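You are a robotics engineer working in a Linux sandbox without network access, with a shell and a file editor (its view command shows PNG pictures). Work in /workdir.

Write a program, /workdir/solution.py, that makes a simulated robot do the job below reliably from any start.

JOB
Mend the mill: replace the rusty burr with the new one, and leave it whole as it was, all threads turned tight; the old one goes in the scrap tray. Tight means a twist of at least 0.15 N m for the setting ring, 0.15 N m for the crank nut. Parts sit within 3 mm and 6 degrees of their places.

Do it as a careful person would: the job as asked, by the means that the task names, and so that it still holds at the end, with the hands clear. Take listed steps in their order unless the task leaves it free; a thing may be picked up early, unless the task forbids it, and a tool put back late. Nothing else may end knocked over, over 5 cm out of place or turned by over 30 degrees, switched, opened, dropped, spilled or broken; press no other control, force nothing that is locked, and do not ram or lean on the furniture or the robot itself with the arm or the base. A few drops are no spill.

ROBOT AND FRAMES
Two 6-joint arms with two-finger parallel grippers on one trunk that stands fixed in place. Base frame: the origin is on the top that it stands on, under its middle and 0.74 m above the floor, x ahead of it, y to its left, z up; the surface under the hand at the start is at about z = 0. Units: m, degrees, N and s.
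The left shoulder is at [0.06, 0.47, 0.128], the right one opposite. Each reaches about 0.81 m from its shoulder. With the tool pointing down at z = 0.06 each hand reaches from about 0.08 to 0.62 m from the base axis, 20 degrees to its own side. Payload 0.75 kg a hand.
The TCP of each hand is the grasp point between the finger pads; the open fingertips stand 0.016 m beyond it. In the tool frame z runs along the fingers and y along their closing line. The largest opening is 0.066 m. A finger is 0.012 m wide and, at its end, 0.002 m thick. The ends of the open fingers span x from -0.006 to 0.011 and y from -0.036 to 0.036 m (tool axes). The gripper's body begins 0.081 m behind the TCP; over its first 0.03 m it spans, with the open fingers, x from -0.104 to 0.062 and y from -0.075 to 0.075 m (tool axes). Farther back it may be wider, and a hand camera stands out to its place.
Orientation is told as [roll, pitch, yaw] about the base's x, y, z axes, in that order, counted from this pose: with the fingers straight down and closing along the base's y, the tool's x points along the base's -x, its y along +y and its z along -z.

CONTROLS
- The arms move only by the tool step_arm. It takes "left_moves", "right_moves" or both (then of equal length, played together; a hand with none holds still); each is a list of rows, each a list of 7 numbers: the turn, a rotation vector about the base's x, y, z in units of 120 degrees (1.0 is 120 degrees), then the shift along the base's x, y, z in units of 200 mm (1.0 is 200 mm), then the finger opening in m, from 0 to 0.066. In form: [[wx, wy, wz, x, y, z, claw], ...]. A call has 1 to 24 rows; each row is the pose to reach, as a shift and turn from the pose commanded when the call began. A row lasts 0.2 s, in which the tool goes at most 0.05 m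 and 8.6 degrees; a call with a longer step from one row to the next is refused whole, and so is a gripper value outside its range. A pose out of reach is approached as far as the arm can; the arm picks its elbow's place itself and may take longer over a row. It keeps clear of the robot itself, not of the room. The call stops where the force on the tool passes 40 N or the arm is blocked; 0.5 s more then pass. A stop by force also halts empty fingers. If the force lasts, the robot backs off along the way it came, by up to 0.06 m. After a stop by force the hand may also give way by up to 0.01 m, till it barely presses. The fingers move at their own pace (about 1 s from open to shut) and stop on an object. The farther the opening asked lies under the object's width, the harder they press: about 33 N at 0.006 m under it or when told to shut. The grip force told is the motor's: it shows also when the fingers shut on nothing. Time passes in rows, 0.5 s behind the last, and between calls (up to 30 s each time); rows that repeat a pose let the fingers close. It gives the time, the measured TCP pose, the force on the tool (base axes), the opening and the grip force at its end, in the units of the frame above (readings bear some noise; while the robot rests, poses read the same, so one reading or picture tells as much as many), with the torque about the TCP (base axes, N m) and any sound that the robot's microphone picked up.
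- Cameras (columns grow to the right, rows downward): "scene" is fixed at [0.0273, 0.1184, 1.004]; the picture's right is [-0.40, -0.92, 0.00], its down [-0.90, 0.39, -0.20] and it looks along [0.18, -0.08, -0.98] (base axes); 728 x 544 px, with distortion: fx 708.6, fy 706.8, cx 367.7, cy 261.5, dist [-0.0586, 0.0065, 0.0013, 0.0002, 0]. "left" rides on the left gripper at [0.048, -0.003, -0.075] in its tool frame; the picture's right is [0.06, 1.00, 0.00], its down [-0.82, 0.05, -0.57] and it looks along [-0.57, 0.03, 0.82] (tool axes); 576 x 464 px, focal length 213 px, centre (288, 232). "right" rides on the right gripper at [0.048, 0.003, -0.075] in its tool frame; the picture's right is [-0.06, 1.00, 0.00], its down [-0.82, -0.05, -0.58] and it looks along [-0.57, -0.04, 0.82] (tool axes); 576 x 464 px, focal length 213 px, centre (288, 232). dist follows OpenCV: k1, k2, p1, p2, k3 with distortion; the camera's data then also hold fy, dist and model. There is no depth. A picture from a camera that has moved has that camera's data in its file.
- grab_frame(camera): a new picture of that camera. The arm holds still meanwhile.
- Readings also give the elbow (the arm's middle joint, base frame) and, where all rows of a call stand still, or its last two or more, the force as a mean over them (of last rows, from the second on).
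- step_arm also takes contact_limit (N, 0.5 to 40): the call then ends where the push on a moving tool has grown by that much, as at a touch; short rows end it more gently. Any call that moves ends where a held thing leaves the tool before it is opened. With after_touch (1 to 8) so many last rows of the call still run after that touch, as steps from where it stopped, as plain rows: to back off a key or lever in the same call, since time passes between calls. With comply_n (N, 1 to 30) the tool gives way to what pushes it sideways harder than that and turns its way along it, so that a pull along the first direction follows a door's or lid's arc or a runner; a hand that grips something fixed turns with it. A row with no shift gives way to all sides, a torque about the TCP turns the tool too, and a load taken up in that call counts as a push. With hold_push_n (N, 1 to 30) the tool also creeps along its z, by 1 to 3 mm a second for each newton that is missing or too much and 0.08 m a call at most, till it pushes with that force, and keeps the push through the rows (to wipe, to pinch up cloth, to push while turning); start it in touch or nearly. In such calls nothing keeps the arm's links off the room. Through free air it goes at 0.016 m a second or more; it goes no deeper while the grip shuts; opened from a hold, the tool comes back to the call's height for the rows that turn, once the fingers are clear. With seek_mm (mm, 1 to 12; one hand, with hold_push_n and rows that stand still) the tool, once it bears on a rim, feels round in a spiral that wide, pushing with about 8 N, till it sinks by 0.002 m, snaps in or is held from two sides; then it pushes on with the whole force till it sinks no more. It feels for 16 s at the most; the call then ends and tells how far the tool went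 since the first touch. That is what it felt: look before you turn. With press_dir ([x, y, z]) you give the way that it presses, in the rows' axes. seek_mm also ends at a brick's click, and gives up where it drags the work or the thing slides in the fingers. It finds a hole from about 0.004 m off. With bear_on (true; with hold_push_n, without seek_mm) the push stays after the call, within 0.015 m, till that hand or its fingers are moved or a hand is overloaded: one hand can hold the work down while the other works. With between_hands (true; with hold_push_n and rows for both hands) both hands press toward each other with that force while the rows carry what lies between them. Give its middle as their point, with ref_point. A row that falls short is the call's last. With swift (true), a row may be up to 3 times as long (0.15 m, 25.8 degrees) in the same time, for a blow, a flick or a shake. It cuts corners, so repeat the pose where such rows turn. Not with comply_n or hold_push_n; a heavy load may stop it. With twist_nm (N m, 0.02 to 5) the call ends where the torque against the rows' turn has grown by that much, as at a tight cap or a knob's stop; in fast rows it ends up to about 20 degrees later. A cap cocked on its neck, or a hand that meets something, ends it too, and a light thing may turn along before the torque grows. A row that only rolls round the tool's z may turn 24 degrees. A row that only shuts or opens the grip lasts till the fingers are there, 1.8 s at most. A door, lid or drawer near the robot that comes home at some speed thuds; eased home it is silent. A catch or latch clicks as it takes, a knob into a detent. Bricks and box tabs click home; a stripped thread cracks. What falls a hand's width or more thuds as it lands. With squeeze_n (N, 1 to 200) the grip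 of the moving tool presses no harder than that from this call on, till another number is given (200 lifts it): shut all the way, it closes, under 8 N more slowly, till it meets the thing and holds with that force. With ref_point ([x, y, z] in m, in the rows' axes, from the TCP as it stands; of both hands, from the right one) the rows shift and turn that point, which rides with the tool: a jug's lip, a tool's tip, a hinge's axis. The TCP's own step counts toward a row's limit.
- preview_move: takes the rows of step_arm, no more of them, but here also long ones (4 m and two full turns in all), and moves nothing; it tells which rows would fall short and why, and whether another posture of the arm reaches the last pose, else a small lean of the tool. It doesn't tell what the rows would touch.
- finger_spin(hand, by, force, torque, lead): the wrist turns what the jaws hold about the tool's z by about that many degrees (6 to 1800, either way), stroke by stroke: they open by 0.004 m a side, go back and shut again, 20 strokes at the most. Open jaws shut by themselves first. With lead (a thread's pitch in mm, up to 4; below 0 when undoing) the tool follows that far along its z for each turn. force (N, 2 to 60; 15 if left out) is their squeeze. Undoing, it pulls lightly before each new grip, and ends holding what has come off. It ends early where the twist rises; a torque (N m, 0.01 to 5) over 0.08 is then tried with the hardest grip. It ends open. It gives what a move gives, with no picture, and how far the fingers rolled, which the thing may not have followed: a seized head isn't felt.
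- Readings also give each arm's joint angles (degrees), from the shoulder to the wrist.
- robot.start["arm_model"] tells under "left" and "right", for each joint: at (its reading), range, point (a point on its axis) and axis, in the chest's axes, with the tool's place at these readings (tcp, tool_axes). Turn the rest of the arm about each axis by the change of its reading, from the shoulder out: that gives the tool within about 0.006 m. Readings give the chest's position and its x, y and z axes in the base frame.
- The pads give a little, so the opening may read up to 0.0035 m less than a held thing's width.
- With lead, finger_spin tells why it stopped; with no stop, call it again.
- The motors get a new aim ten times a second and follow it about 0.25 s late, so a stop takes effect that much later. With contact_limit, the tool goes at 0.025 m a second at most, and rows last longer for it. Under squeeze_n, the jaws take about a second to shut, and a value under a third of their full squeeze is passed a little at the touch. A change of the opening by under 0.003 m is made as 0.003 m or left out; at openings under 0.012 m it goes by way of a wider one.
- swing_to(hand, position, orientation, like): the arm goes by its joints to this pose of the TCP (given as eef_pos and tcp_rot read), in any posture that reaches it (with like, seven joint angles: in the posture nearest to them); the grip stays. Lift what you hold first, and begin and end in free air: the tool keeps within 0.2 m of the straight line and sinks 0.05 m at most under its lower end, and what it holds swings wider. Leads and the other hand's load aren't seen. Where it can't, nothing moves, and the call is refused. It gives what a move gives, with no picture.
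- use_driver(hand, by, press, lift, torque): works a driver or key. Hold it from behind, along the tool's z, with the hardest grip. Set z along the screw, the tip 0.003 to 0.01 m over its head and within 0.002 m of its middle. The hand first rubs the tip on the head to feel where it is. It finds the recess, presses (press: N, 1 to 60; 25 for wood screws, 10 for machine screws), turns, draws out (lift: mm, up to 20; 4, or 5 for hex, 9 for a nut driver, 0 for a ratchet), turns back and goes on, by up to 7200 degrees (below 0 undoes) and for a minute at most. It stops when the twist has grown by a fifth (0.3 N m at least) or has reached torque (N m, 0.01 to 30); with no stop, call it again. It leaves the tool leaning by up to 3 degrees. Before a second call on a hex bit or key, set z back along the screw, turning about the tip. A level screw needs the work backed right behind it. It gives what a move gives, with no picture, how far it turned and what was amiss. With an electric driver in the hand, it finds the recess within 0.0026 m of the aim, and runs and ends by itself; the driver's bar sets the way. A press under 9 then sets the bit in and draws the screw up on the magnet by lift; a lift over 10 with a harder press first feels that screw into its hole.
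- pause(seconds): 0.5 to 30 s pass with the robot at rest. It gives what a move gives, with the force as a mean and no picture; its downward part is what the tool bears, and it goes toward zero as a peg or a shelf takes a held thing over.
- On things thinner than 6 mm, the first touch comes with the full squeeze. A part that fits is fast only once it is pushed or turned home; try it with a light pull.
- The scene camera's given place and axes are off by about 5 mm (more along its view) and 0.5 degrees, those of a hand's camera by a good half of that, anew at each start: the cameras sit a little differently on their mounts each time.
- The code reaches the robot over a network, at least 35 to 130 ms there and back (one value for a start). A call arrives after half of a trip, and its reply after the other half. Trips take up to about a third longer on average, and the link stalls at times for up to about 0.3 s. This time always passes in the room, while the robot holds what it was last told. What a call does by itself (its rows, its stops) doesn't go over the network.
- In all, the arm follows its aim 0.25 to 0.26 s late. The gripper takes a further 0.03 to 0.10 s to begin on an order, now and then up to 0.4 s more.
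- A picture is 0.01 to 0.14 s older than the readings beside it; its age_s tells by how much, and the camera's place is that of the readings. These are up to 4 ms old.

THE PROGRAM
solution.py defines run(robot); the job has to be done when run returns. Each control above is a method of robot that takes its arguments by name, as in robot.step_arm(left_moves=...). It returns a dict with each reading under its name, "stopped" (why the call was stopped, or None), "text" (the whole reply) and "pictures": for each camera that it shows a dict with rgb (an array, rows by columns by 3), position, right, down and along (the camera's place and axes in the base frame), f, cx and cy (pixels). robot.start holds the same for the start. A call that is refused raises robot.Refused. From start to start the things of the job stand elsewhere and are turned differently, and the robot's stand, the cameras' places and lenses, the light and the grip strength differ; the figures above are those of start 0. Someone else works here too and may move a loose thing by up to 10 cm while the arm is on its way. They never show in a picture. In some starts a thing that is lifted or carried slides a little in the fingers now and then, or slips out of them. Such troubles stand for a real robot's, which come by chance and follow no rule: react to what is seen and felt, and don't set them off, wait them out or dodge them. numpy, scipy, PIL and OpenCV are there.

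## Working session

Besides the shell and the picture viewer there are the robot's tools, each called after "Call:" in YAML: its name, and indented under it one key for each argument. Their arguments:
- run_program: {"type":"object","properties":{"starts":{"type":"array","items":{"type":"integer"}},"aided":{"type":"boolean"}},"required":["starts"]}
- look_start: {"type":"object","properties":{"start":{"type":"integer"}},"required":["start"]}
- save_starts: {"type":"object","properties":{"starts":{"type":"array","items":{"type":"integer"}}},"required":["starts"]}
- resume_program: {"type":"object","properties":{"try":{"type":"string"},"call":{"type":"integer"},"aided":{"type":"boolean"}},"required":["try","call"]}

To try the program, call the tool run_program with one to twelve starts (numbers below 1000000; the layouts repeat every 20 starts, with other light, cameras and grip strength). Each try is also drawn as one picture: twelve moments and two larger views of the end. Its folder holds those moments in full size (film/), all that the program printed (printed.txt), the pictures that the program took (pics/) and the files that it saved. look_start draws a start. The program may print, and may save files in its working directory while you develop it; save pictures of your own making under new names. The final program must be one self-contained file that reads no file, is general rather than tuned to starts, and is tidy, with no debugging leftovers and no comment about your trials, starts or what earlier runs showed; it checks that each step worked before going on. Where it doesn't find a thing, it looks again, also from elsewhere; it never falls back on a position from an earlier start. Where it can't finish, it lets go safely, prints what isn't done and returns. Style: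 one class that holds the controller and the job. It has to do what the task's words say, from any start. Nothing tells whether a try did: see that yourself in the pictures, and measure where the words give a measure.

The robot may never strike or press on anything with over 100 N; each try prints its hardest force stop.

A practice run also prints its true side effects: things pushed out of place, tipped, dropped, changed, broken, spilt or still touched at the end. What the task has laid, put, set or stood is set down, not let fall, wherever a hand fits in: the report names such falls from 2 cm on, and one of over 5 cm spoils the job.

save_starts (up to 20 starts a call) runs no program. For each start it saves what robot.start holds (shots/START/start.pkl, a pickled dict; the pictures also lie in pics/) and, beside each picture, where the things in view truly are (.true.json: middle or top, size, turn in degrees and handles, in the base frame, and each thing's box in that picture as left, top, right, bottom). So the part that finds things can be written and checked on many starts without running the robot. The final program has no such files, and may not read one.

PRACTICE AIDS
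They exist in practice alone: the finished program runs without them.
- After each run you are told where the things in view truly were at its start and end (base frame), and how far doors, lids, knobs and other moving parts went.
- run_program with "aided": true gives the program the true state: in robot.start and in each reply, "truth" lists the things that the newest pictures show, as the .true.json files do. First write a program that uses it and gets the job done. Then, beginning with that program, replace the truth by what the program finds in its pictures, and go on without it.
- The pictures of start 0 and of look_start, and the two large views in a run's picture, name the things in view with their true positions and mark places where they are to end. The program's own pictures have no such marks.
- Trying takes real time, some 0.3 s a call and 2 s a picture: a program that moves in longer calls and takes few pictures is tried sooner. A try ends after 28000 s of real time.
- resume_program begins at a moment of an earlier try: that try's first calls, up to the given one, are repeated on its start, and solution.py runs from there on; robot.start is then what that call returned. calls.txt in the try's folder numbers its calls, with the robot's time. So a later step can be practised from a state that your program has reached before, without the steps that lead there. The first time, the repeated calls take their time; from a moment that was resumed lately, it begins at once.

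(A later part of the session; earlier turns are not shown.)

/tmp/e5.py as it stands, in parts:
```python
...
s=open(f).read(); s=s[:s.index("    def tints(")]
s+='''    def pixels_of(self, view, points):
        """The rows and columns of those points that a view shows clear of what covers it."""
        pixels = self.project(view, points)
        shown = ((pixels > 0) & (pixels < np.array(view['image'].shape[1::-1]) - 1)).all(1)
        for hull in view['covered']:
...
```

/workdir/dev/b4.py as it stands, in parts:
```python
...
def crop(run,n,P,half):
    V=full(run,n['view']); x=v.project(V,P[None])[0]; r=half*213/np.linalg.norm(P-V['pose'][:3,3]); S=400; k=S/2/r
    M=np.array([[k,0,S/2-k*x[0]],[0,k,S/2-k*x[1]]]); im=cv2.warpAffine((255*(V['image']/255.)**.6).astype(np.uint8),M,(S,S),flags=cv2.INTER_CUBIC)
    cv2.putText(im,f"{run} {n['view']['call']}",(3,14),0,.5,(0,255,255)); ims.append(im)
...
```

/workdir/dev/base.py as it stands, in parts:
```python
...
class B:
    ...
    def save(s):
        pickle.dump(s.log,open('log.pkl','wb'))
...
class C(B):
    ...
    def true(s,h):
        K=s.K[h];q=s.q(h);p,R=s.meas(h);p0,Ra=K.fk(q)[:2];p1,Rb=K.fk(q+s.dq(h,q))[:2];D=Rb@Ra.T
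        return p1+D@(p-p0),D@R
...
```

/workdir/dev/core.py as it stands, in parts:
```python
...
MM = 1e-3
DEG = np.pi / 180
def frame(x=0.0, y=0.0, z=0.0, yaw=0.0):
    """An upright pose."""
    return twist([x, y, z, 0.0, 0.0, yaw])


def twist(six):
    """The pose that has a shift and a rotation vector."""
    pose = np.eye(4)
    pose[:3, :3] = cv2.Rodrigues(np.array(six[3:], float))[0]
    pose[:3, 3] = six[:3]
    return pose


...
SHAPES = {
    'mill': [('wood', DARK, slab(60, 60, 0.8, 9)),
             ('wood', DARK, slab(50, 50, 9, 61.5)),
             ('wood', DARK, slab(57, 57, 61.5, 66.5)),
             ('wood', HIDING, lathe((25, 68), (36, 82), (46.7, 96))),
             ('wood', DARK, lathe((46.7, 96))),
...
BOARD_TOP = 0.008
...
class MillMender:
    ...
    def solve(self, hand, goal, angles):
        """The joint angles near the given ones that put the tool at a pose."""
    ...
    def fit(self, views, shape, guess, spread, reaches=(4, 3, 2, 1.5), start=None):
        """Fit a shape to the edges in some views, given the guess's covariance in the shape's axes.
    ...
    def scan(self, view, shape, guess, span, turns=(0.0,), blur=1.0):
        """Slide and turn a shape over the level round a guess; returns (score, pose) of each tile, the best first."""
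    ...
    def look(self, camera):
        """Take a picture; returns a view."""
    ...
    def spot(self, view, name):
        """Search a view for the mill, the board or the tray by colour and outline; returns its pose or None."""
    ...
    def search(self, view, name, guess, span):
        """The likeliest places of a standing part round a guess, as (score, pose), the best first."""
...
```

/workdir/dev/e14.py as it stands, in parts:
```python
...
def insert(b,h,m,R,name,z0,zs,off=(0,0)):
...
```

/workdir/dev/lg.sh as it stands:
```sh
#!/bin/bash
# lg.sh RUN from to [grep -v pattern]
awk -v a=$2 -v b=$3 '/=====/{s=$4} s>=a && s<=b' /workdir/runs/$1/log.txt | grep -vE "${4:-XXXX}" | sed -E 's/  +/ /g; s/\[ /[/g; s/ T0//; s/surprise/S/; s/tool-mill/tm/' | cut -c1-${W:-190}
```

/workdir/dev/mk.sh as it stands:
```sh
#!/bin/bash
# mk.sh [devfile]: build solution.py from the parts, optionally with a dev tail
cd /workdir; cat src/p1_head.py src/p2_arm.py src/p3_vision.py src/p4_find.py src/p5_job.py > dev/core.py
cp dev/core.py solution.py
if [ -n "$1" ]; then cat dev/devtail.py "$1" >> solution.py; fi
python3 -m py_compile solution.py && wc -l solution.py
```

```bash
cd /workdir; W=170 dev/lg.sh 039_start102 3 3 | sed -n '1,75p'; W=170 dev/lg.sh 039_start130 3 3 | sed -n '20,50p'
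```

```text
 224 300.0 ===== 3 take off the ring
 228 306.7 mill r q0.86 at [337.6 4.7 -0.2] y111.4 t0.1 err [-2.4 3.7 -0.2] ey0.4 S 0.56
 233 314.0 mill r q0.84 at [337.6 4.9 0.1] y111.4 t0.0 err [-2.4 3.9 0.1] ey0.4 S 0.45
 237 318.2 settle 4 [0.9 -0.7 5.9] -> [-0.0 0.1 0.7] rot 0.1
 238 319.3 grip tm [0.2 0.2 143.7] roll -159 F [-0.9, -2.9, -0.2] Tz -0.02 w 0.0293 g 32.6 goal 143.0 back 0.22 down -0.74
 239 320.5 turn tm [-0.1 2.9 143.5] roll -144 F [4.0, 8.1, 9.1] Tz -0.2 w 0.0286 g 33.4 turned 15.0
 240 321.5 turn tm [-1.0 2.8 143.4] roll -129 F [-1.1, -1.3, 1.7] Tz -0.09 w 0.0286 g 33.5 turned 30.0
 241 322.4 turn tm [-1.9 2.5 143.4] roll -114 F [2.8, 6.2, 10.6] Tz -0.03 w 0.0286 g 32.3 turned 45.0
 242 323.4 turn tm [-2.5 2.0 143.4] roll -99 F [-5.1, -5.8, 2.9] Tz -0.05 w 0.0286 g 32.9 turned 60.0
 244 325.5 turn tm [-2.7 -0.1 143.5] roll -60 F [-1.9, -3.3, 1.5] Tz -0.06 w 0.029 g 11.3 turned 100.0
 245 326.9 turn tm [-2.2 -2.6 143.7] roll -20 F [-4.1, -8.2, -4.1] Tz -0.02 w 0.029 g 10.9 turned 140.0
 246 328.3 turn tm [0.1 -4.1 143.9] roll 20 F [-0.9, -2.9, -3.7] Tz -0.03 w 0.029 g 11.4 turned 180.0
 247 329.6 turn tm [-0.1 -3.1 144.6] roll 60 F [-1.1, -2.2, -5.5] Tz -0.01 w 0.029 g 11.7 turned 220.0
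 248 331.0 turn tm [-1.9 -0.9 145.0] roll 100 F [-5.2, -7.4, -8.4] Tz -0.02 w 0.029 g 11.6 turned 260.0
 249 332.4 turn tm [-4.1 2.2 145.0] roll 140 F [-2.6, -3.2, -7.7] Tz -0.07 w 0.029 g 11.5 turned 300.0
 250 333.5 turn tm [-5.7 3.5 145.2] roll 160 F [4.6, 7.7, 3.6] Tz -0.07 w 0.029 g 12.0 turned 319.8
 255 340.0 mill r q0.86 at [328.9 6.4 0.1] y119.5 t0.1 err [-2.1 3.4 0.1] ey0.5 S 30.1
 263 348.1 settle 8 [7.0 -0.7 4.3] -> [-0.4 0.7 -0.6] rot 0.3
 264 350.0 grip tm [-0.3 0.9 145.3] roll -159 F [6.5, 10.7, 2.4] Tz 0.0 w 0.0299 g 8.4 goal 144.3 back 0.93 down -0.99
 265 351.9 turn tm [-1.5 1.6 146.3] roll -119 F [-4.0, -8.4, 0.2] Tz 0.03 w 0.0292 g 8.3 turned 359.8
 266 353.3 turn tm [-2.6 0.8 146.6] roll -79 F [-1.2, -3.7, 0.3] Tz -0.03 w 0.0292 g 8.1 turned 399.8
 267 354.6 turn tm [-2.6 -1.0 146.7] roll -39 F [-5.5, -9.9, 0.4] Tz -0.07 w 0.0292 g 7.9 turned 439.8
 268 356.0 turn tm [-1.2 -1.9 146.9] roll 1 F [-6.1, -10.8, -0.1] Tz 0.0 w 0.0292 g 7.8 turned 479.8
 269 357.4 turn tm [0.1 -2.3 147.2] roll 41 F [4.1, 6.9, 6.8] Tz -0.03 w 0.0292 g 7.2 turned 519.8
 270 358.7 turn tm [1.5 -1.6 147.3] roll 81 F [-0.1, 0.3, 0.1] Tz -0.11 w 0.0292 g 7.8 turned 559.8
 271 360.1 turn tm [1.9 -0.2 148.1] roll 121 F [-3.8, -7.3, -8.5] Tz -0.04 w 0.0292 g 7.9 turned 599.8
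 272 361.5 turn tm [1.5 1.5 147.9] roll 160 F [3.9, 7.4, 3.5] Tz -0.03 w 0.0292 g 8.1 turned 639.0
 277 367.9 mill r q0.86 at [328.6 6.4 0.0] y119.6 t0.1 err [-2.4 3.4 0.0] ey0.6 S 0.6
 282 373.2 settle 5 [0.8 1.3 2.8] -> [0.4 0.1 -0.4] rot 0.1
 283 375.1 grip tm [0.3 0.8 145.7] roll -159 F [2.7, 6.1, 6.8] Tz -0.01 w 0.0299 g 7.9 goal 145.7 back 0.81 down -0.03
 284 376.5 turn tm [-0.2 0.7 146.0] roll -120 F [-5.1, -7.1, -6.9] Tz -0.06 w 0.0299 g 8.1 turned 679.0
 285 377.9 turn tm [-0.6 0.4 146.3] roll -80 F [0.6, 1.1, 2.2] Tz -0.06 w 0.0299 g 7.9 turned 719.0
 286 379.3 turn tm [-0.6 -0.1 146.5] roll -40 F [-3.8, -6.1, -3.9] Tz -0.04 w 0.0299 g 8.2 turned 759.0
 287 380.6 turn tm [0.0 -0.6 146.5] roll 0 F [-6.5, -10.8, -7.2] Tz -0.04 w 0.0299 g 9.3 turned 799.0
 288 382.0 turn tm [0.6 -0.8 146.6] roll 40 F [-5.2, -9.0, -7.6] Tz -0.04 w 0.0299 g 8.1 turned 839.0
 289 383.4 turn tm [1.1 -0.5 146.8] roll 80 F [0.4, 1.3, -0.5] Tz -0.06 w 0.0299 g 8.3 turned 879.0
 290 384.7 turn tm [1.1 -0.1 147.1] roll 120 F [-2.1, -2.9, -4.8] Tz -0.03 w 0.0299 g 8.3 turned 919.0
 291 386.1 turn tm [0.7 0.5 147.6] roll 160 F [-2.8, -4.1, -4.3] Tz -0.06 w 0.0299 g 7.9 turned 958.5
 296 392.6 mill r q0.85 at [328.6 6.5 -0.1] y119.7 t0.1 err [-2.4 3.5 -0.1] ey0.7 S 1.25
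 304 400.6 settle 8 [0.4 1.3 -0.4] -> [0.4 0.7 1.5] rot 0.2
 305 402.4 grip tm [0.4 0.6 148.8] roll -159 F [2.0, 5.7, 0.1] Tz -0.02 w 0.0295 g 7.4 goal 147.0 back 0.71 down -1.76
 306 404.3 turn tm [-0.3 1.0 150.5] roll -119 F [-0.1, 0.7, 2.4] Tz -0.02 w 0.029 g 9.2 turned 998.5
 307 405.6 turn tm [-0.8 0.5 150.7] roll -79 F [-3.5, -5.5, 0.8] Tz -0.03 w 0.029 g 8.9 turned 1038.5
 308 407.0 turn tm [-0.7 -0.8 150.8] roll -39 F [0.7, 2.1, 4.8] Tz -0.05 w 0.029 g 8.6 turned 1078.5
 309 408.4 turn tm [-0.2 -1.0 151.1] roll 1 F [1.6, 2.2, 0.8] Tz -0.05 w 0.029 g 8.9 turned 1118.5
 310 409.7 turn tm [0.3 -1.3 151.0] roll 41 F [-1.2, -1.2, -1.2] Tz -0.04 w 0.029 g 9.3 turned 1158.5
 311 410.9 turn tm [0.5 -1.3 151.1] roll 52 F [0.8, 1.4, 0.9] Tz -0.02 w 0.029 g 9.2 turned 1170.0
 !! 317 step_arm stopped in row 1 (right hand): the held thing left the tool; the commanded pose is now the measured one ["right joints allow a turn about the tool's z of
Trouble: the right arm stopped: stopped in row 1 (right hand): the held thing left the tool; the commanded pose is now the measured one
 317 417.2 RECOVER
 322 422.7 board s q0.94 at [293.0 -272.9 1.3] y84.0 t0.1 err [-1.0 2.1 1.3] ey-0.0
 322 422.7 mill s q0.84 at [329.2 5.0 0.2] y120.8 t0.8 err [-1.8 3.0 0.2] ey0.8
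 322 422.7 tray s q0.93 at [314.2 163.1 -15.4] y89.2 t0.4 err [0.2 5.1 -15.4] rel [2.6 0.3 -15.4]
 326 432.5 mill r q0.89 at [328.0 5.6 -0.1] y120.6 t0.0 err [-3.0 3.6 -0.1] ey0.6 S 0.77
 331 439.4 mill r q0.83 at [328.5 4.9 0.2] y120.5 t0.0 err [-2.5 2.9 0.2] ey0.5 S 0.51
 339 447.6 settle 8 [-1.1 1.3 6.0] -> [1.2 0.9 0.2] rot 0.4
 340 449.5 grip tm [0.3 1.4 147.9] roll -159 F [1.5, 1.3, 0.2] Tz -0.05 w 0.029 g 10.0 goal 147.5 back 1.5 down -0.42
 345 453.2 mill r q0.84 at [328.5 4.9 0.3] y120.5 t0.0 err [-2.5 2.9 0.3] ey0.5 S 0.41
 352 460.3 settle 7 [0.5 0.3 8.0] -> [-0.4 0.2 -0.4] rot 0.1
 353 462.3 grip tm [0.0 -0.6 148.4] roll -159 F [-5.1, -9.7, 0.1] Tz -0.02 w 0.029 g 9.6 goal 147.5 back -0.63 down -0.88
 354 463.6 turn tm [0.4 -0.2 148.5] roll -119 F [3.4, 7.1, 3.7] Tz 0.0 w 0.029 g 9.3 turned 1210.0
 355 464.8 turn tm [0.4 -0.2 148.5] roll -109 F [3.5, 8.8, 5.8] Tz 0.02 w 0.029 g 9.1 turned 1220.0
 359 467.6 lifted mill r q0.86 at [329.5 5.8 -0.1] y120.5 t0.6 err [-1.5 3.8 -0.1] ey0.5 tm [0.1 -0.5 156.6] roll -109 F [-4.6, -7.9, -3.9] Tz -0.03 w 0.0287 g 21.7 goal 
 360 468.5 slide at [328.3 4.2 147.7] y-49.5 t0.2 tm [0.1 -1.1 164.6] roll -109 F [-5.2, -8.8, -4.2] Tz 0.02 w 0.0287 g 21.8 off [-0.2 -0.7] goal 147.3
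 361 469.5 slide at [328.1 4.7 152.1] y-49.5 t0.4 tm [-0.1 -0.6 169.0] roll -109 F [0.7, 1.3, -1.7] Tz 0.02 w 0.0287 g 22.3 off [-0.4 -0.1] goal 154.9
 362 470.3 slide at [328.5 5.3 158.7] y-49.5 t1.4 tm [0.1 -0.2 175.6] roll -109 F [6.7, 11.6, 1.7] Tz -0.04 w 0.0287 g 21.8 off [-0.0 0.5] goal 162.4
 363 471.0 slide at [328.4 5.4 167.5] y-49.5 t2.6 tm [-0.2 -0.4 184.4] roll -109 F [5.9, 10.8, 2.2] Tz 0.0 w 0.0287 g 21.5 off [-0.1 0.6] goal 170.0
 363 471.0 settle 0 [-0.1 0.6 -2.5] -> [-0.1 0.6 -2.5] rot 0.1
 364 471.0 mill r q0.98 at [328.3 5.5 -0.6] y120.6 t0.1 err [-2.7 3.5 -0.6] ey0.6 S 2.24
 364 471.0 held ring r q0.73 at [328.1 5.9 168.5] y-49.8 t2.7 err [-2.9 3.9 1.5] rel [-0.2 0.3 1.5] T3 change [0.0 0.2 0.5 -0.0 0.2 -0.4]
 367 477.0 board r q0.96 at [292.9 -271.8 0.0] y83.7 t0.0 err [-1.1 3.2 0.0] ey-0.3 S 0.16
 367 477.0 held ring r q0.77 at [362.1 -197.2 73.2] y41.9 t0.2 err [-0.9 3.8 1.2] rel [1.7 0.2 1.2] change [0.2 -0.0 0.1 -0.2 -0.0 -0.1]
 367 477.0 bare odd 0 of 465
 369 480.3 slide at [361.6 -197.2 19.1] y42.0 t0.1 tm [33.6 -202.9 35.4] roll 1 F [2.7, 2.8, -1.6] Tz -0.03 w 0.0287 g 22.3 off [33.2 -202.8] goal 18.6
 370 481.2 slide at [361.8 -196.9 18.2] y42.0 t0.2 tm [33.7 -202.6 34.5] roll 1 F [2.4, 3.0, 0.2] Tz -0.01 w 0.0287 g 21.7 off [33.4 -202.5] goal 16.8
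 287 379.6 turn tm [0.5 -1.1 147.2] roll -116 F [3.4, 5.4, 2.9] Tz -0.02 w 0.0298 g 8.9 turned 356.7
 288 381.1 turn tm [1.1 -0.6 148.6] roll -76 F [3.4, 5.2, 6.6] Tz -0.07 w 0.0296 g 8.2 turned 396.7
 289 383.0 turn tm [0.7 0.2 149.1] roll -36 F [-5.0, -6.7, -7.5] Tz -0.07 w 0.0292 g 8.8 turned 436.7
 290 384.5 turn tm [0.2 0.8 149.2] roll 4 F [-5.1, -6.4, -6.7] Tz -0.04 w 0.0292 g 8.3 turned 476.7
 291 385.9 turn tm [-0.5 1.1 149.0] roll 44 F [-2.4, -3.2, -3.0] Tz -0.03 w 0.029 g 8.1 turned 516.7
 292 387.3 turn tm [-1.1 0.7 149.1] roll 84 F [2.2, 4.5, 4.0] Tz -0.02 w 0.0292 g 8.6 turned 556.7
 293 388.8 turn tm [-1.2 0.2 149.1] roll 124 F [-2.3, -5.2, -2.3] Tz -0.01 w 0.0292 g 8.6 turned 596.7
 294 390.2 turn tm [-0.9 -0.4 149.1] roll 160 F [-0.7, -2.9, 0.3] Tz -0.04 w 0.0292 g 8.1 turned 632.7
 299 396.9 mill r q0.73 at [374.1 -4.4 -0.2] y113.8 t0.0 err [3.1 1.6 -0.2] ey0.8 S 0.3
 300 398.3 settle 1 [-0.2 0.1 3.1] -> [0.0 0.2 0.7] rot 0.2
 301 400.1 grip tm [-0.2 0.0 146.1] roll -156 F [-6.9, -9.7, 1.5] Tz -0.02 w 0.03 g 8.1 goal 145.6 back 0.28 down -0.42
 302 401.6 turn tm [0.0 0.0 146.3] roll -116 F [-5.1, -6.4, -4.5] Tz -0.01 w 0.03 g 8.4 turned 672.7
 303 403.0 turn tm [0.2 0.0 147.3] roll -76 F [2.6, 4.7, 0.2] Tz -0.02 w 0.03 g 8.5 turned 712.7
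 304 404.4 turn tm [0.2 0.3 147.6] roll -36 F [0.5, 1.5, -0.5] Tz -0.08 w 0.03 g 7.9 turned 752.7
 305 405.9 turn tm [0.1 0.5 147.8] roll 4 F [-6.2, -9.1, -5.2] Tz -0.03 w 0.03 g 7.9 turned 792.7
 306 407.3 turn tm [-0.2 0.6 147.8] roll 44 F [-6.0, -8.6, -5.0] Tz -0.03 w 0.03 g 8.1 turned 832.7
 307 408.8 turn tm [-0.4 0.5 147.9] roll 84 F [0.0, -0.4, -0.4] Tz -0.04 w 0.03 g 8.4 turned 872.7
 308 410.2 turn tm [-0.5 0.3 148.2] roll 124 F [-6.7, -9.5, -8.6] Tz -0.01 w 0.03 g 8.3 turned 912.7
 309 411.6 turn tm [-0.5 0.2 148.7] roll 160 F [-6.2, -7.8, -6.1] Tz -0.01 w 0.03 g 7.7 turned 949.1
 314 418.4 mill r q0.79 at [374.0 -4.5 -0.2] y113.8 t0.0 err [3.0 1.5 -0.2] ey0.8 S 0.25
 322 427.0 settle 8 [1.1 0.6 2.5] -> [0.9 0.7 3.7] rot 0.5
 !! 323 step_arm stopped in row 1 (right hand): the held thing left the tool; the commanded pose is now the measured one ["right joints allow a turn about the tool's z of
Trouble: the right arm stopped: stopped in row 1 (right hand): the held thing left the tool; the commanded pose is now the measured one
 323 429.8 RECOVER
 328 436.2 board s q0.90 at [370.1 -291.2 0.5] y77.7 t0.2 err [4.1 -0.2 0.5] ey0.7
 328 436.2 mill s q0.94 at [373.3 -5.1 -1.8] y114.1 t0.3 err [2.3 0.9 -1.8] ey1.1
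 328 436.2 tray s q0.96 at [350.2 184.0 -18.4] y127.0 t0.6 err [4.2 2.0 -18.4] rel [1.1 0.5 -18.4]
 332 445.5 mill r q0.92 at [374.0 -4.2 0.3] y113.8 t0.0 err [3.0 1.8 0.3] ey0.8 S 0.65
 337 453.2 mill r q0.70 at [374.0 -4.3 -0.4] y113.8 t0.0 err [3.0 1.7 -0.4] ey0.8 S 0.88
 340 456.7 settle 3 [-0.7 0.8 -3.1] -> [-0.1 0.1 -0.3] rot 0.2
 341 458.7 grip tm [-0.4 -0.9 150.9] roll -157 F [4.5, 5.9, 0.0] Tz 0.0 w 0.029 g 9.0 goal 147.0 back -0.42 down -4.0
```

```bash
cd /workdir; W=200 dev/lg.sh 039_start110 6 7 | sed -n '1,60p'; ls shots | tr '\n' ' '; ls dev
```

```text
 539 704.2 ===== 6 put on the new burr
 542 709.2 board r q0.80 at [371.6 -290.8 0.1] y77.5 t0.1 err [5.6 0.2 0.1] ey0.5 S 0.98
 542 709.2 inspect new burr r q0.50 at [326.5 -179.6 8.0] y0.2 t0.3 err [3.5 -0.6 0.0] rel [0.4 0.0 0.0]
 544 714.5 board r q0.88 at [371.2 -290.7 0.5] y77.5 t0.1 err [5.2 0.3 0.5] ey0.5 S 2.75
 544 714.5 inspected new burr r q0.71 at [326.3 -179.3 9.1] y0.3 t0.0 err [3.3 -0.3 1.1] rel [0.1 0.4 1.1]
 548 720.5 settle 2 [1.2 0.9 1.7] -> [0.7 0.5 0.3] rot 0.1
 553 726.6 settle 4 [1.1 1.2 1.6] -> [0.2 0.1 0.3] rot 0.0
 !! 555 step_arm stopped in row 4 (right hand): the held thing left the tool; the commanded pose is now the measured one ["right joints allow a turn about the tool's z of: [170.0, -170.0]", 'stopped i
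Trouble: the right arm stopped: stopped in row 4 (right hand): the held thing left the tool; the commanded pose is now the measured one
 555 729.9 RECOVER
 560 735.6 board s q0.92 at [370.9 -294.0 1.3] y76.6 t0.2 err [4.9 -3.0 1.3] ey-0.4
 560 735.6 mill s q0.96 at [379.8 -8.2 1.3] y111.1 t0.4 err [6.8 -2.2 1.3] ey0.1
 560 735.6 tray s q0.83 at [358.4 182.6 -16.4] y126.2 t0.5 err [12.4 0.6 -16.4] rel [9.2 1.3 -16.4]
 564 744.1 board r q0.84 at [371.3 -290.6 -0.0] y77.6 t0.1 err [5.3 0.4 -0.0] ey0.6 S 0.46
 564 744.1 inspect new burr r q0.58 at [326.5 -186.4 8.1] y46.6 t0.7 err [3.5 -0.4 0.1] rel [0.2 0.3 0.1]
 566 749.7 board r q0.89 at [371.1 -290.7 0.4] y77.5 t0.1 err [5.1 0.3 0.4] ey0.5 S 2.15
 566 749.7 inspected new burr r q0.74 at [326.3 -186.0 8.8] y45.9 t0.0 err [3.3 0.0 0.8] rel [0.0 0.7 0.8]
 571 755.9 settle 3 [1.9 1.1 1.0] -> [0.5 0.5 0.6] rot 0.2
 575 761.0 settle 3 [0.1 0.8 1.4] -> [0.2 -0.3 -0.1] rot 0.1
 578 763.9 held new burr r q0.69 at [326.4 -186.7 69.0] y46.8 t0.2 err [3.4 0.3 1.0] rel [0.2 0.9 1.0] T1 change [1.0 -0.1 0.4 0.2 -0.4 0.1]
 581 768.5 mill r q0.96 at [376.1 -6.9 0.2] y111.7 t0.1 err [3.1 -0.9 0.2] ey0.7 S 1.53
 581 768.5 held new burr r q0.71 at [375.0 -5.9 177.4] y55.8 t1.0 err [4.0 0.1 0.4] rel [0.7 1.1 0.4] T1 change [-0.1 0.0 -0.0 0.2 0.1 -0.0]
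 584 771.9 settle 2 [-0.5 0.6 0.1] -> [0.4 0.2 -1.1] rot 0.1
 585 772.8 slide at [377.0 -6.8 155.5] y55.8 t0.3 tm [-0.1 -0.1 198.9] roll 3 F [7.5, 10.5, 3.1] Tz -0.05 w 0.0185 g 25.0 off [0.7 0.2] goal 158.1
 586 773.7 slide at [377.6 -6.2 147.6] y55.8 t0.5 tm [0.6 0.5 191.0] roll 3 F [8.2, 11.3, 3.4] Tz 0.01 w 0.0185 g 24.6 off [1.3 0.7] goal 152.4
 587 774.6 slide at [377.0 -6.7 142.7] y55.8 t0.5 tm [-0.0 0.1 186.1] roll 3 F [6.6, 10.7, 2.1] Tz 0.0 w 0.0185 g 24.7 off [0.6 0.3] goal 146.6
 588 775.5 slide at [377.2 -6.4 137.0] y55.8 t0.5 tm [0.1 0.4 180.4] roll 3 F [7.9, 10.7, 2.8] Tz -0.02 w 0.0185 g 24.8 off [0.8 0.6] goal 140.9
 589 776.3 slide at [376.7 -6.5 131.4] y55.9 t0.5 tm [-0.3 0.3 174.8] roll 3 F [7.1, 9.6, 2.0] Tz 0.04 w 0.0185 g 24.7 off [0.4 0.5] goal 135.1
 590 777.2 slide at [377.2 -6.2 125.9] y55.9 t0.4 tm [0.1 0.5 169.3] roll 3 F [6.9, 10.1, 2.6] Tz -0.01 w 0.0185 g 24.5 off [0.8 0.8] goal 129.3
 591 778.0 slide at [376.8 -6.5 119.7] y55.9 t0.5 tm [-0.2 0.3 163.1] roll 3 F [7.2, 11.0, 1.0] Tz 0.0 w 0.0185 g 24.8 off [0.5 0.5] goal 123.6
 592 778.9 slide at [376.6 -6.6 113.9] y55.9 t0.5 tm [-0.4 0.2 157.3] roll 3 F [7.0, 9.1, 1.0] Tz 0.0 w 0.0185 g 24.5 off [0.2 0.4] goal 117.8
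 593 779.8 slide at [376.5 -6.7 108.5] y55.9 t0.4 tm [-0.6 -0.0 151.9] roll 3 F [7.0, 9.7, 1.3] Tz -0.01 w 0.0185 g 24.7 off [0.2 0.2] goal 112.1
 594 780.9 slide at [377.0 -6.1 105.6] y55.9 t0.2 tm [-0.2 0.5 149.0] roll 3 F [5.9, 8.2, 0.8] Tz -0.02 w 0.0185 g 24.7 off [0.6 0.8] goal 106.3
 595 781.8 slide at [376.4 -6.7 98.2] y55.9 t0.4 tm [-0.7 0.0 141.6] roll 3 F [6.1, 9.9, 0.8] Tz -0.02 w 0.0185 g 24.6 off [0.0 0.3] goal 100.5
 596 782.6 slide at [376.1 -6.7 91.5] y56.0 t0.4 tm [-0.9 0.0 134.9] roll 3 F [7.0, 8.6, 1.2] Tz 0.0 w 0.0185 g 24.7 off [-0.2 0.3] goal 94.8
 597 783.5 slide at [376.5 -6.5 88.4] y56.0 t0.3 tm [-0.6 0.2 131.8] roll 3 F [4.7, 7.6, 0.5] Tz 0.0 w 0.0185 g 25.1 off [0.1 0.5] goal 89.0
 598 784.3 slide at [376.7 -5.9 84.4] y56.0 t0.1 tm [-0.5 0.6 127.8] roll 3 F [4.5, 7.0, 0.6] Tz -0.01 w 0.0185 g 25.4 off [0.4 1.0] goal 83.3
 599 785.2 slide at [376.3 -6.6 78.1] y56.0 t0.2 tm [-0.9 -0.0 121.5] roll 3 F [5.2, 7.9, 1.1] Tz -0.03 w 0.0185 g 24.8 off [-0.1 0.4] goal 77.5
 600 786.1 slide at [376.7 -6.0 73.6] y56.0 t0.1 tm [-0.5 0.4 117.0] roll 3 F [4.4, 7.6, 1.2] Tz 0.03 w 0.0185 g 24.7 off [0.4 0.9] goal 71.8
 601 787.1 slide at [376.9 -6.0 69.2] y55.8 t0.3 tm [-0.3 0.2 112.6] roll 3 F [3.8, 6.2, 7.3] Tz 0.03 w 0.0185 g 24.9 off [0.6 1.0] goal 66.0
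 608 795.0 mill r q0.89 at [376.3 -7.2 -0.2] y111.6 t0.1 err [3.3 -1.2 -0.2] ey0.6 S 0.79
 608 795.0 sits new burr r q0.78 at [376.8 -7.2 73.5] y110.9 t1.2 err [3.8 -1.2 3.5] rel [0.3 -0.1 3.5] change [-0.2 -0.3 3.5 -1.1 -0.6 -0.7]
 609 796.1 CHECKPOINT after 6
 609 796.1 ===== 7 put on the spring
 614 805.5 board r q0.86 at [370.4 -291.6 -0.5] y77.6 t0.1 err [4.4 -0.6 -0.5] ey0.6 S 2.51
 614 805.5 inspect spring r q0.41 at [384.7 -231.9 8.0] y66.1 t1.2 err [3.7 0.1 0.0] rel [0.2 1.2 0.0]
 616 811.0 board r q0.90 at [371.1 -291.6 0.1] y77.6 t0.1 err [5.1 -0.6 0.1] ey0.6 S 1.48
 616 811.0 inspected spring r q0.62 at [384.7 -232.2 7.9] y66.0 t0.0 err [3.7 -0.2 -0.1] rel [0.3 0.9 -0.1]
 622 818.3 settle 4 [1.3 1.0 1.5] -> [0.8 0.6 0.8] rot 0.2
 627 824.4 settle 4 [1.7 1.4 2.5] -> [0.2 0.2 0.5] rot 0.2
Trouble: the spring is not between the fingers
 628 827.0 RECOVER
 633 833.4 board s q0.92 at [370.9 -294.0 1.2] y76.6 t0.2 err [4.9 -3.0 1.2] ey-0.4
 633 833.4 mill s q0.95 at [379.7 -8.2 1.4] y111.0 t0.4 err [6.7 -2.2 1.4] ey0.0
 633 833.4 tray s q0.83 at [358.4 182.6 -16.5] y126.2 t0.5 err [12.4 0.6 -16.5] rel [9.0 1.7 -16.5]
 637 842.8 board r q0.87 at [370.9 -291.4 -0.3] y77.6 t0.1 err [4.9 -0.4 -0.3] ey0.6 S 0.97
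 637 842.8 inspect spring r q0.00 at [370.6 -250.5 8.0] y66.0 t0.0 err [-63.4 33.5 0.0] rel [-66.9 34.5 0.0]
 641 848.7 board s q0.92 at [370.9 -294.0 1.2] y76.6 t0.2 err [4.9 -3.0 1.2] ey-0.4
 641 848.7 mill s q0.95 at [379.7 -8.2 1.4] y111.1 t0.4 err [6.7 -2.2 1.4] ey0.1
 641 848.7 tray s q0.83 at [358.4 182.6 -16.5] y126.2 t0.5 err [12.4 0.6 -16.5] rel [9.0 1.7 -16.5]
0 1 10 11 12 13 14 15 16 17 18 19 2 20 21 22 23 24 25 26 27 28 29 3 30 31 32 33 34 35 36 37 38 39 4 5 6 7 8 9 a10.py
a11.py
a12.py
a6.py
a7.py
a8.py
a9.py
b1.py
b2.py
b3.py
b4.py
b5.py
base.py
c1.py
c2.py
core.py
devtail.py
e1.py
e10.py
e11.py
e12.py
e13.py
e14.py
e15.py
e16.py
e17.py
e18.py
e2.py
e3.py
e4.py
e5.py
e6.py
e7.py
e8.py
e9.py
ed.py
fit.pkl
fit.py
fit2.pkl
fit2.py
held.py
kin.py
lg.sh
mk.sh
mlog.py
mm.py
mont.py
plot.py
q.py
r1.py
sh.py
spr.py
spr2.py
spr3.py
spr4.py
t1.py
t2.py
t3.py
t4.py
tr.py
vt.py
z.py
```

Call:
save_starts:
  starts: [57,77,97,117,137,157,177,197]

```text
shots/57: start.pkl, pics/000_scene.true.json, pics/000_right.true.json, pics/000_left.true.json
shots/77: start.pkl, pics/000_scene.true.json, pics/000_right.true.json, pics/000_left.true.json
shots/97: start.pkl, pics/000_scene.true.json, pics/000_right.true.json, pics/000_left.true.json
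shots/117: start.pkl, pics/000_scene.true.json, pics/000_right.true.json, pics/000_left.true.json
shots/137: start.pkl, pics/000_scene.true.json, pics/000_right.true.json, pics/000_left.true.json
shots/157: start.pkl, pics/000_scene.true.json, pics/000_right.true.json, pics/000_left.true.json
shots/177: start.pkl, pics/000_scene.true.json, pics/000_right.true.json, pics/000_left.true.json
shots/197: start.pkl, pics/000_scene.true.json, pics/000_right.true.json, pics/000_left.true.json
```

```bash
cd /workdir; cat > dev/s1.py <<'E'
import sys,pickle,json,time,numpy as np
sys.path.insert(0,'/workdir/dev'); from core import *
np.set_printoptions(precision=1,suppress=True,linewidth=250)
class R:
    def __init__(s,st): s.start=st
    def grab_frame(s,camera): return s.start
class M(MillMender):
    def note(s,*a,**k): pass
def load(n):
    st=pickle.load(open(f'/workdir/shots/{n}/start.pkl','rb')); m=M(R(st)); v=m.look('scene')
    t=json.load(open(f'/workdir/shots/{n}/pics/000_scene.true.json')); t=t['things'] if isinstance(t,dict) else t
    return m,v,{x['name']:x for x in t if 'centre' in x}
if __name__=='__main__':
  for n in sys.argv[1:]:
    m,v,t=load(n)
    if 'new burr' not in t: print(n,'hidden'); continue
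    b=t['mill parts board']; B=m.spot(v,'board')
    if B is None: print(n,'no board'); continue
    tr=np.array(t['new burr']['centre'][:2])+B[:2,3]-b['centre'][:2]
    t0=time.time(); f=m.search(v,'new burr',frame(*B[:2,3],BOARD_TOP),0.24)
    good=[round(s,2) for s,p in f if np.linalg.norm(p[:2,3]-tr)<0.014]; bad=[round(s,2) for s,p in f if np.linalg.norm(p[:2,3]-tr)>=0.014]
    print(n,'tilt',t['new burr']['tilt'],'good',np.array(good[:1]).tolist(),'bad',np.array(bad[:3]).tolist(),'%.1fs'%(time.time()-t0), 'on board',np.linalg.solve(B,np.r_[tr,0,1])[:2]*1e3)
E
dev/mk.sh; python3 dev/s1.py 17 37 57 77 97 117 137 157 177 197 $(seq 0 16) 18 19
```

```text
1480 solution.py
17 tilt 17 good [0.39] bad [0.19, 0.18, 0.15] 0.6s on board [125.7  15.8]
37 tilt 17 good [0.35] bad [0.21, 0.18, 0.14] 0.6s on board [125.6  16.5]
57 tilt 17 good [0.44] bad [0.15, 0.15, 0.14] 0.5s on board [125.4  17.9]
77 tilt 17 good [0.32] bad [0.25, 0.24, 0.14] 0.5s on board [125.6  16.4]
97 tilt 17 good [0.36] bad [0.25, 0.13, 0.1] 0.6s on board [125.7  15.6]
117 no board
137 tilt 17 good [0.39] bad [0.21, 0.17, 0.15] 0.6s on board [125.6  16.6]
157 tilt 17 good [0.34] bad [0.32, 0.1, 0.09] 0.6s on board [125.6  16.5]
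177 tilt 17 good [0.39] bad [0.15, 0.14, 0.13] 0.6s on board [125.7  15.2]
197 no board
0 tilt 0 good [0.6] bad [0.26, 0.15, 0.13] 0.5s on board [ 44.9 -13.3]
1 tilt 0 good [0.38] bad [0.19, 0.17, 0.16] 0.4s on board [-14.   11.5]
2 tilt 0 good [0.49] bad [0.23, 0.21, 0.16] 0.6s on board [13.9 27.8]
3 tilt 0 good [0.57] bad [0.18, 0.14, 0.14] 0.6s on board [ 80.1 150.9]
4 tilt 0 good [0.47] bad [0.14, 0.08, 0.07] 0.7s on board [ 23.9 -32.1]
5 no board
6 tilt 0 good [0.66] bad [0.21, 0.17, 0.14] 0.6s on board [36. 49.]
7 tilt 0 good [0.41] bad [0.18, 0.15, 0.11] 0.5s on board [-11.   84.6]
8 no board
9 tilt 0 good [0.61] bad [0.23, 0.16, 0.13] 0.5s on board [57.2 -5.2]
10 tilt 0 good [0.57] bad [0.25, 0.13, 0.11] 0.5s on board [99.7 67.4]
11 tilt 0 good [0.58] bad [0.15, 0.15, 0.14] 0.6s on board [ 93.4 -33.9]
12 tilt 0 good [0.58] bad [0.16, 0.14, 0.1] 0.6s on board [93.9 76.2]
13 no board
14 tilt 0 good [0.52] bad [0.18, 0.17, 0.16] 0.6s on board [ 36.9 -30.3]
15 no board
16 tilt 0 good [0.51] bad [0.2, 0.14, 0.12] 0.4s on board [14.6  9.7]
18 tilt 0 good [0.7] bad [0.16, 0.13, 0.13] 0.6s on board [31.1 21.1]
19 tilt 0 good [0.31] bad [0.15, 0.13, 0.13] 0.5s on board [103.1  10.4]
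```

```bash
cd /workdir; cat > dev/s2.py <<'E'
from s1 import *
from PIL import Image
m,v,t=load(117)
v['image']=np.array(Image.open('/workdir/runs/039_start117/pics/036_scene.png').convert('RGB')).astype(np.float32)
v['pose']=frame(.0084,.0113)@v['pose']
tr=np.array([.1944,-.1415])
G=frame(.2735,-.2398,BOARD_TOP)
sc=m.scan(v,SHAPES['new burr'],G,0.24)
for i,(s,p) in enumerate(sc[:60]):
    if i<12 or np.linalg.norm(p[:2,3]-tr)<0.02: print(i,round(s,2),p[:2,3]*1e3,np.linalg.norm(p[:2,3]-tr)*1e3)
for s,p in m.search(v,'new burr',G,0.24): print(round(s,2),p[:3,3]*1e3)
for tilt in [0]+list(16*DEG*np.exp(2j*np.pi*np.arange(8)/8)):
    s,p=m.scan(v,SHAPES['new burr'],frame(*tr,0.004)@twist([0,0,0,tilt.real,tilt.imag,0]),0.015)[0]
    spread = np.diag([2 * MM, 2 * MM, 3 * MM, 3 * DEG, 3 * DEG, 5 * DEG]) ** 2
    p,q,_=m.fit([v],SHAPES['new burr'],p,spread,(2,1.5)); print(np.round(tilt,2),round(s,2),round(q,2),round(s*q,2),p[:3,3]*1e3)
im=Image.fromarray(v['image'].astype(np.uint8)).crop((200,380,300,460)).resize((800,640),Image.LANCZOS); im.save('/workdir/v/a.png')
E
cd dev; python3 s2.py
```

```text
0 0.38 [449.6 -24.3] 280.8525074570202
1 0.35 [ 192.7 -133.9] 7.757507778916465
2 0.32 [160.5 -17.3] 128.74101387915832
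3 0.31 [ 194.3 -136.7] 4.784873487375737
4 0.31 [  87.6 -465.1] 340.7340877395606
5 0.29 [ 191.3 -132.3] 9.670673228585677
6 0.24 [ 194.3 -132.3] 9.164307424661056
7 0.24 [ 185.7 -463.7] 322.29723968971075
8 0.22 [244.6 -45.4] 108.46681102589788
9 0.21 [234.9 -59.5] 91.4512805335982
10 0.21 [ 35.7 -17.3] 201.5229686042465
11 0.2 [ 164.6 -194.2] 60.54530766964433
0.17 [ 191.7 -134.4    8. ]
0.13 [ 191.2 -133.3    8. ]
0.1 [160.5 -18.8   7.8]
0.09 [ 195.6 -138.3    7.8]
0.08 [ 195.2 -133.     7.9]
0.06 [244.6 -44.9   8.3]
0.06 [ 186.8 -463.8    7.9]
0.04 [232.8 -59.3   8.4]
0.0 [449.6 -24.3   8. ]
0.0 [  87.6 -465.1    8. ]
0 0.35 0.48 0.17 [ 191.5 -135.1    4.3]
(0.28+0j) 0.25 0.27 0.07 [ 193.9 -127.4    4. ]
(0.2+0.2j) 0.26 0.36 0.09 [ 195.3 -138.2    3. ]
0.28j 0.29 0.41 0.12 [ 196.8 -145.     3.8]
(-0.2+0.2j) 0.31 0.34 0.11 [ 197.2 -133.6    3.7]
(-0.28+0j) 0.43 0.55 0.24 [ 192.9 -146.6    4.1]
(-0.2-0.2j) 0.47 0.72 0.34 [ 197.6 -144.8    4.4]
(-0-0.28j) 0.4 0.53 0.21 [ 201.5 -136.9    5.1]
(0.2-0.2j) 0.35 0.48 0.17 [ 197.  -144.5    5. ]
```

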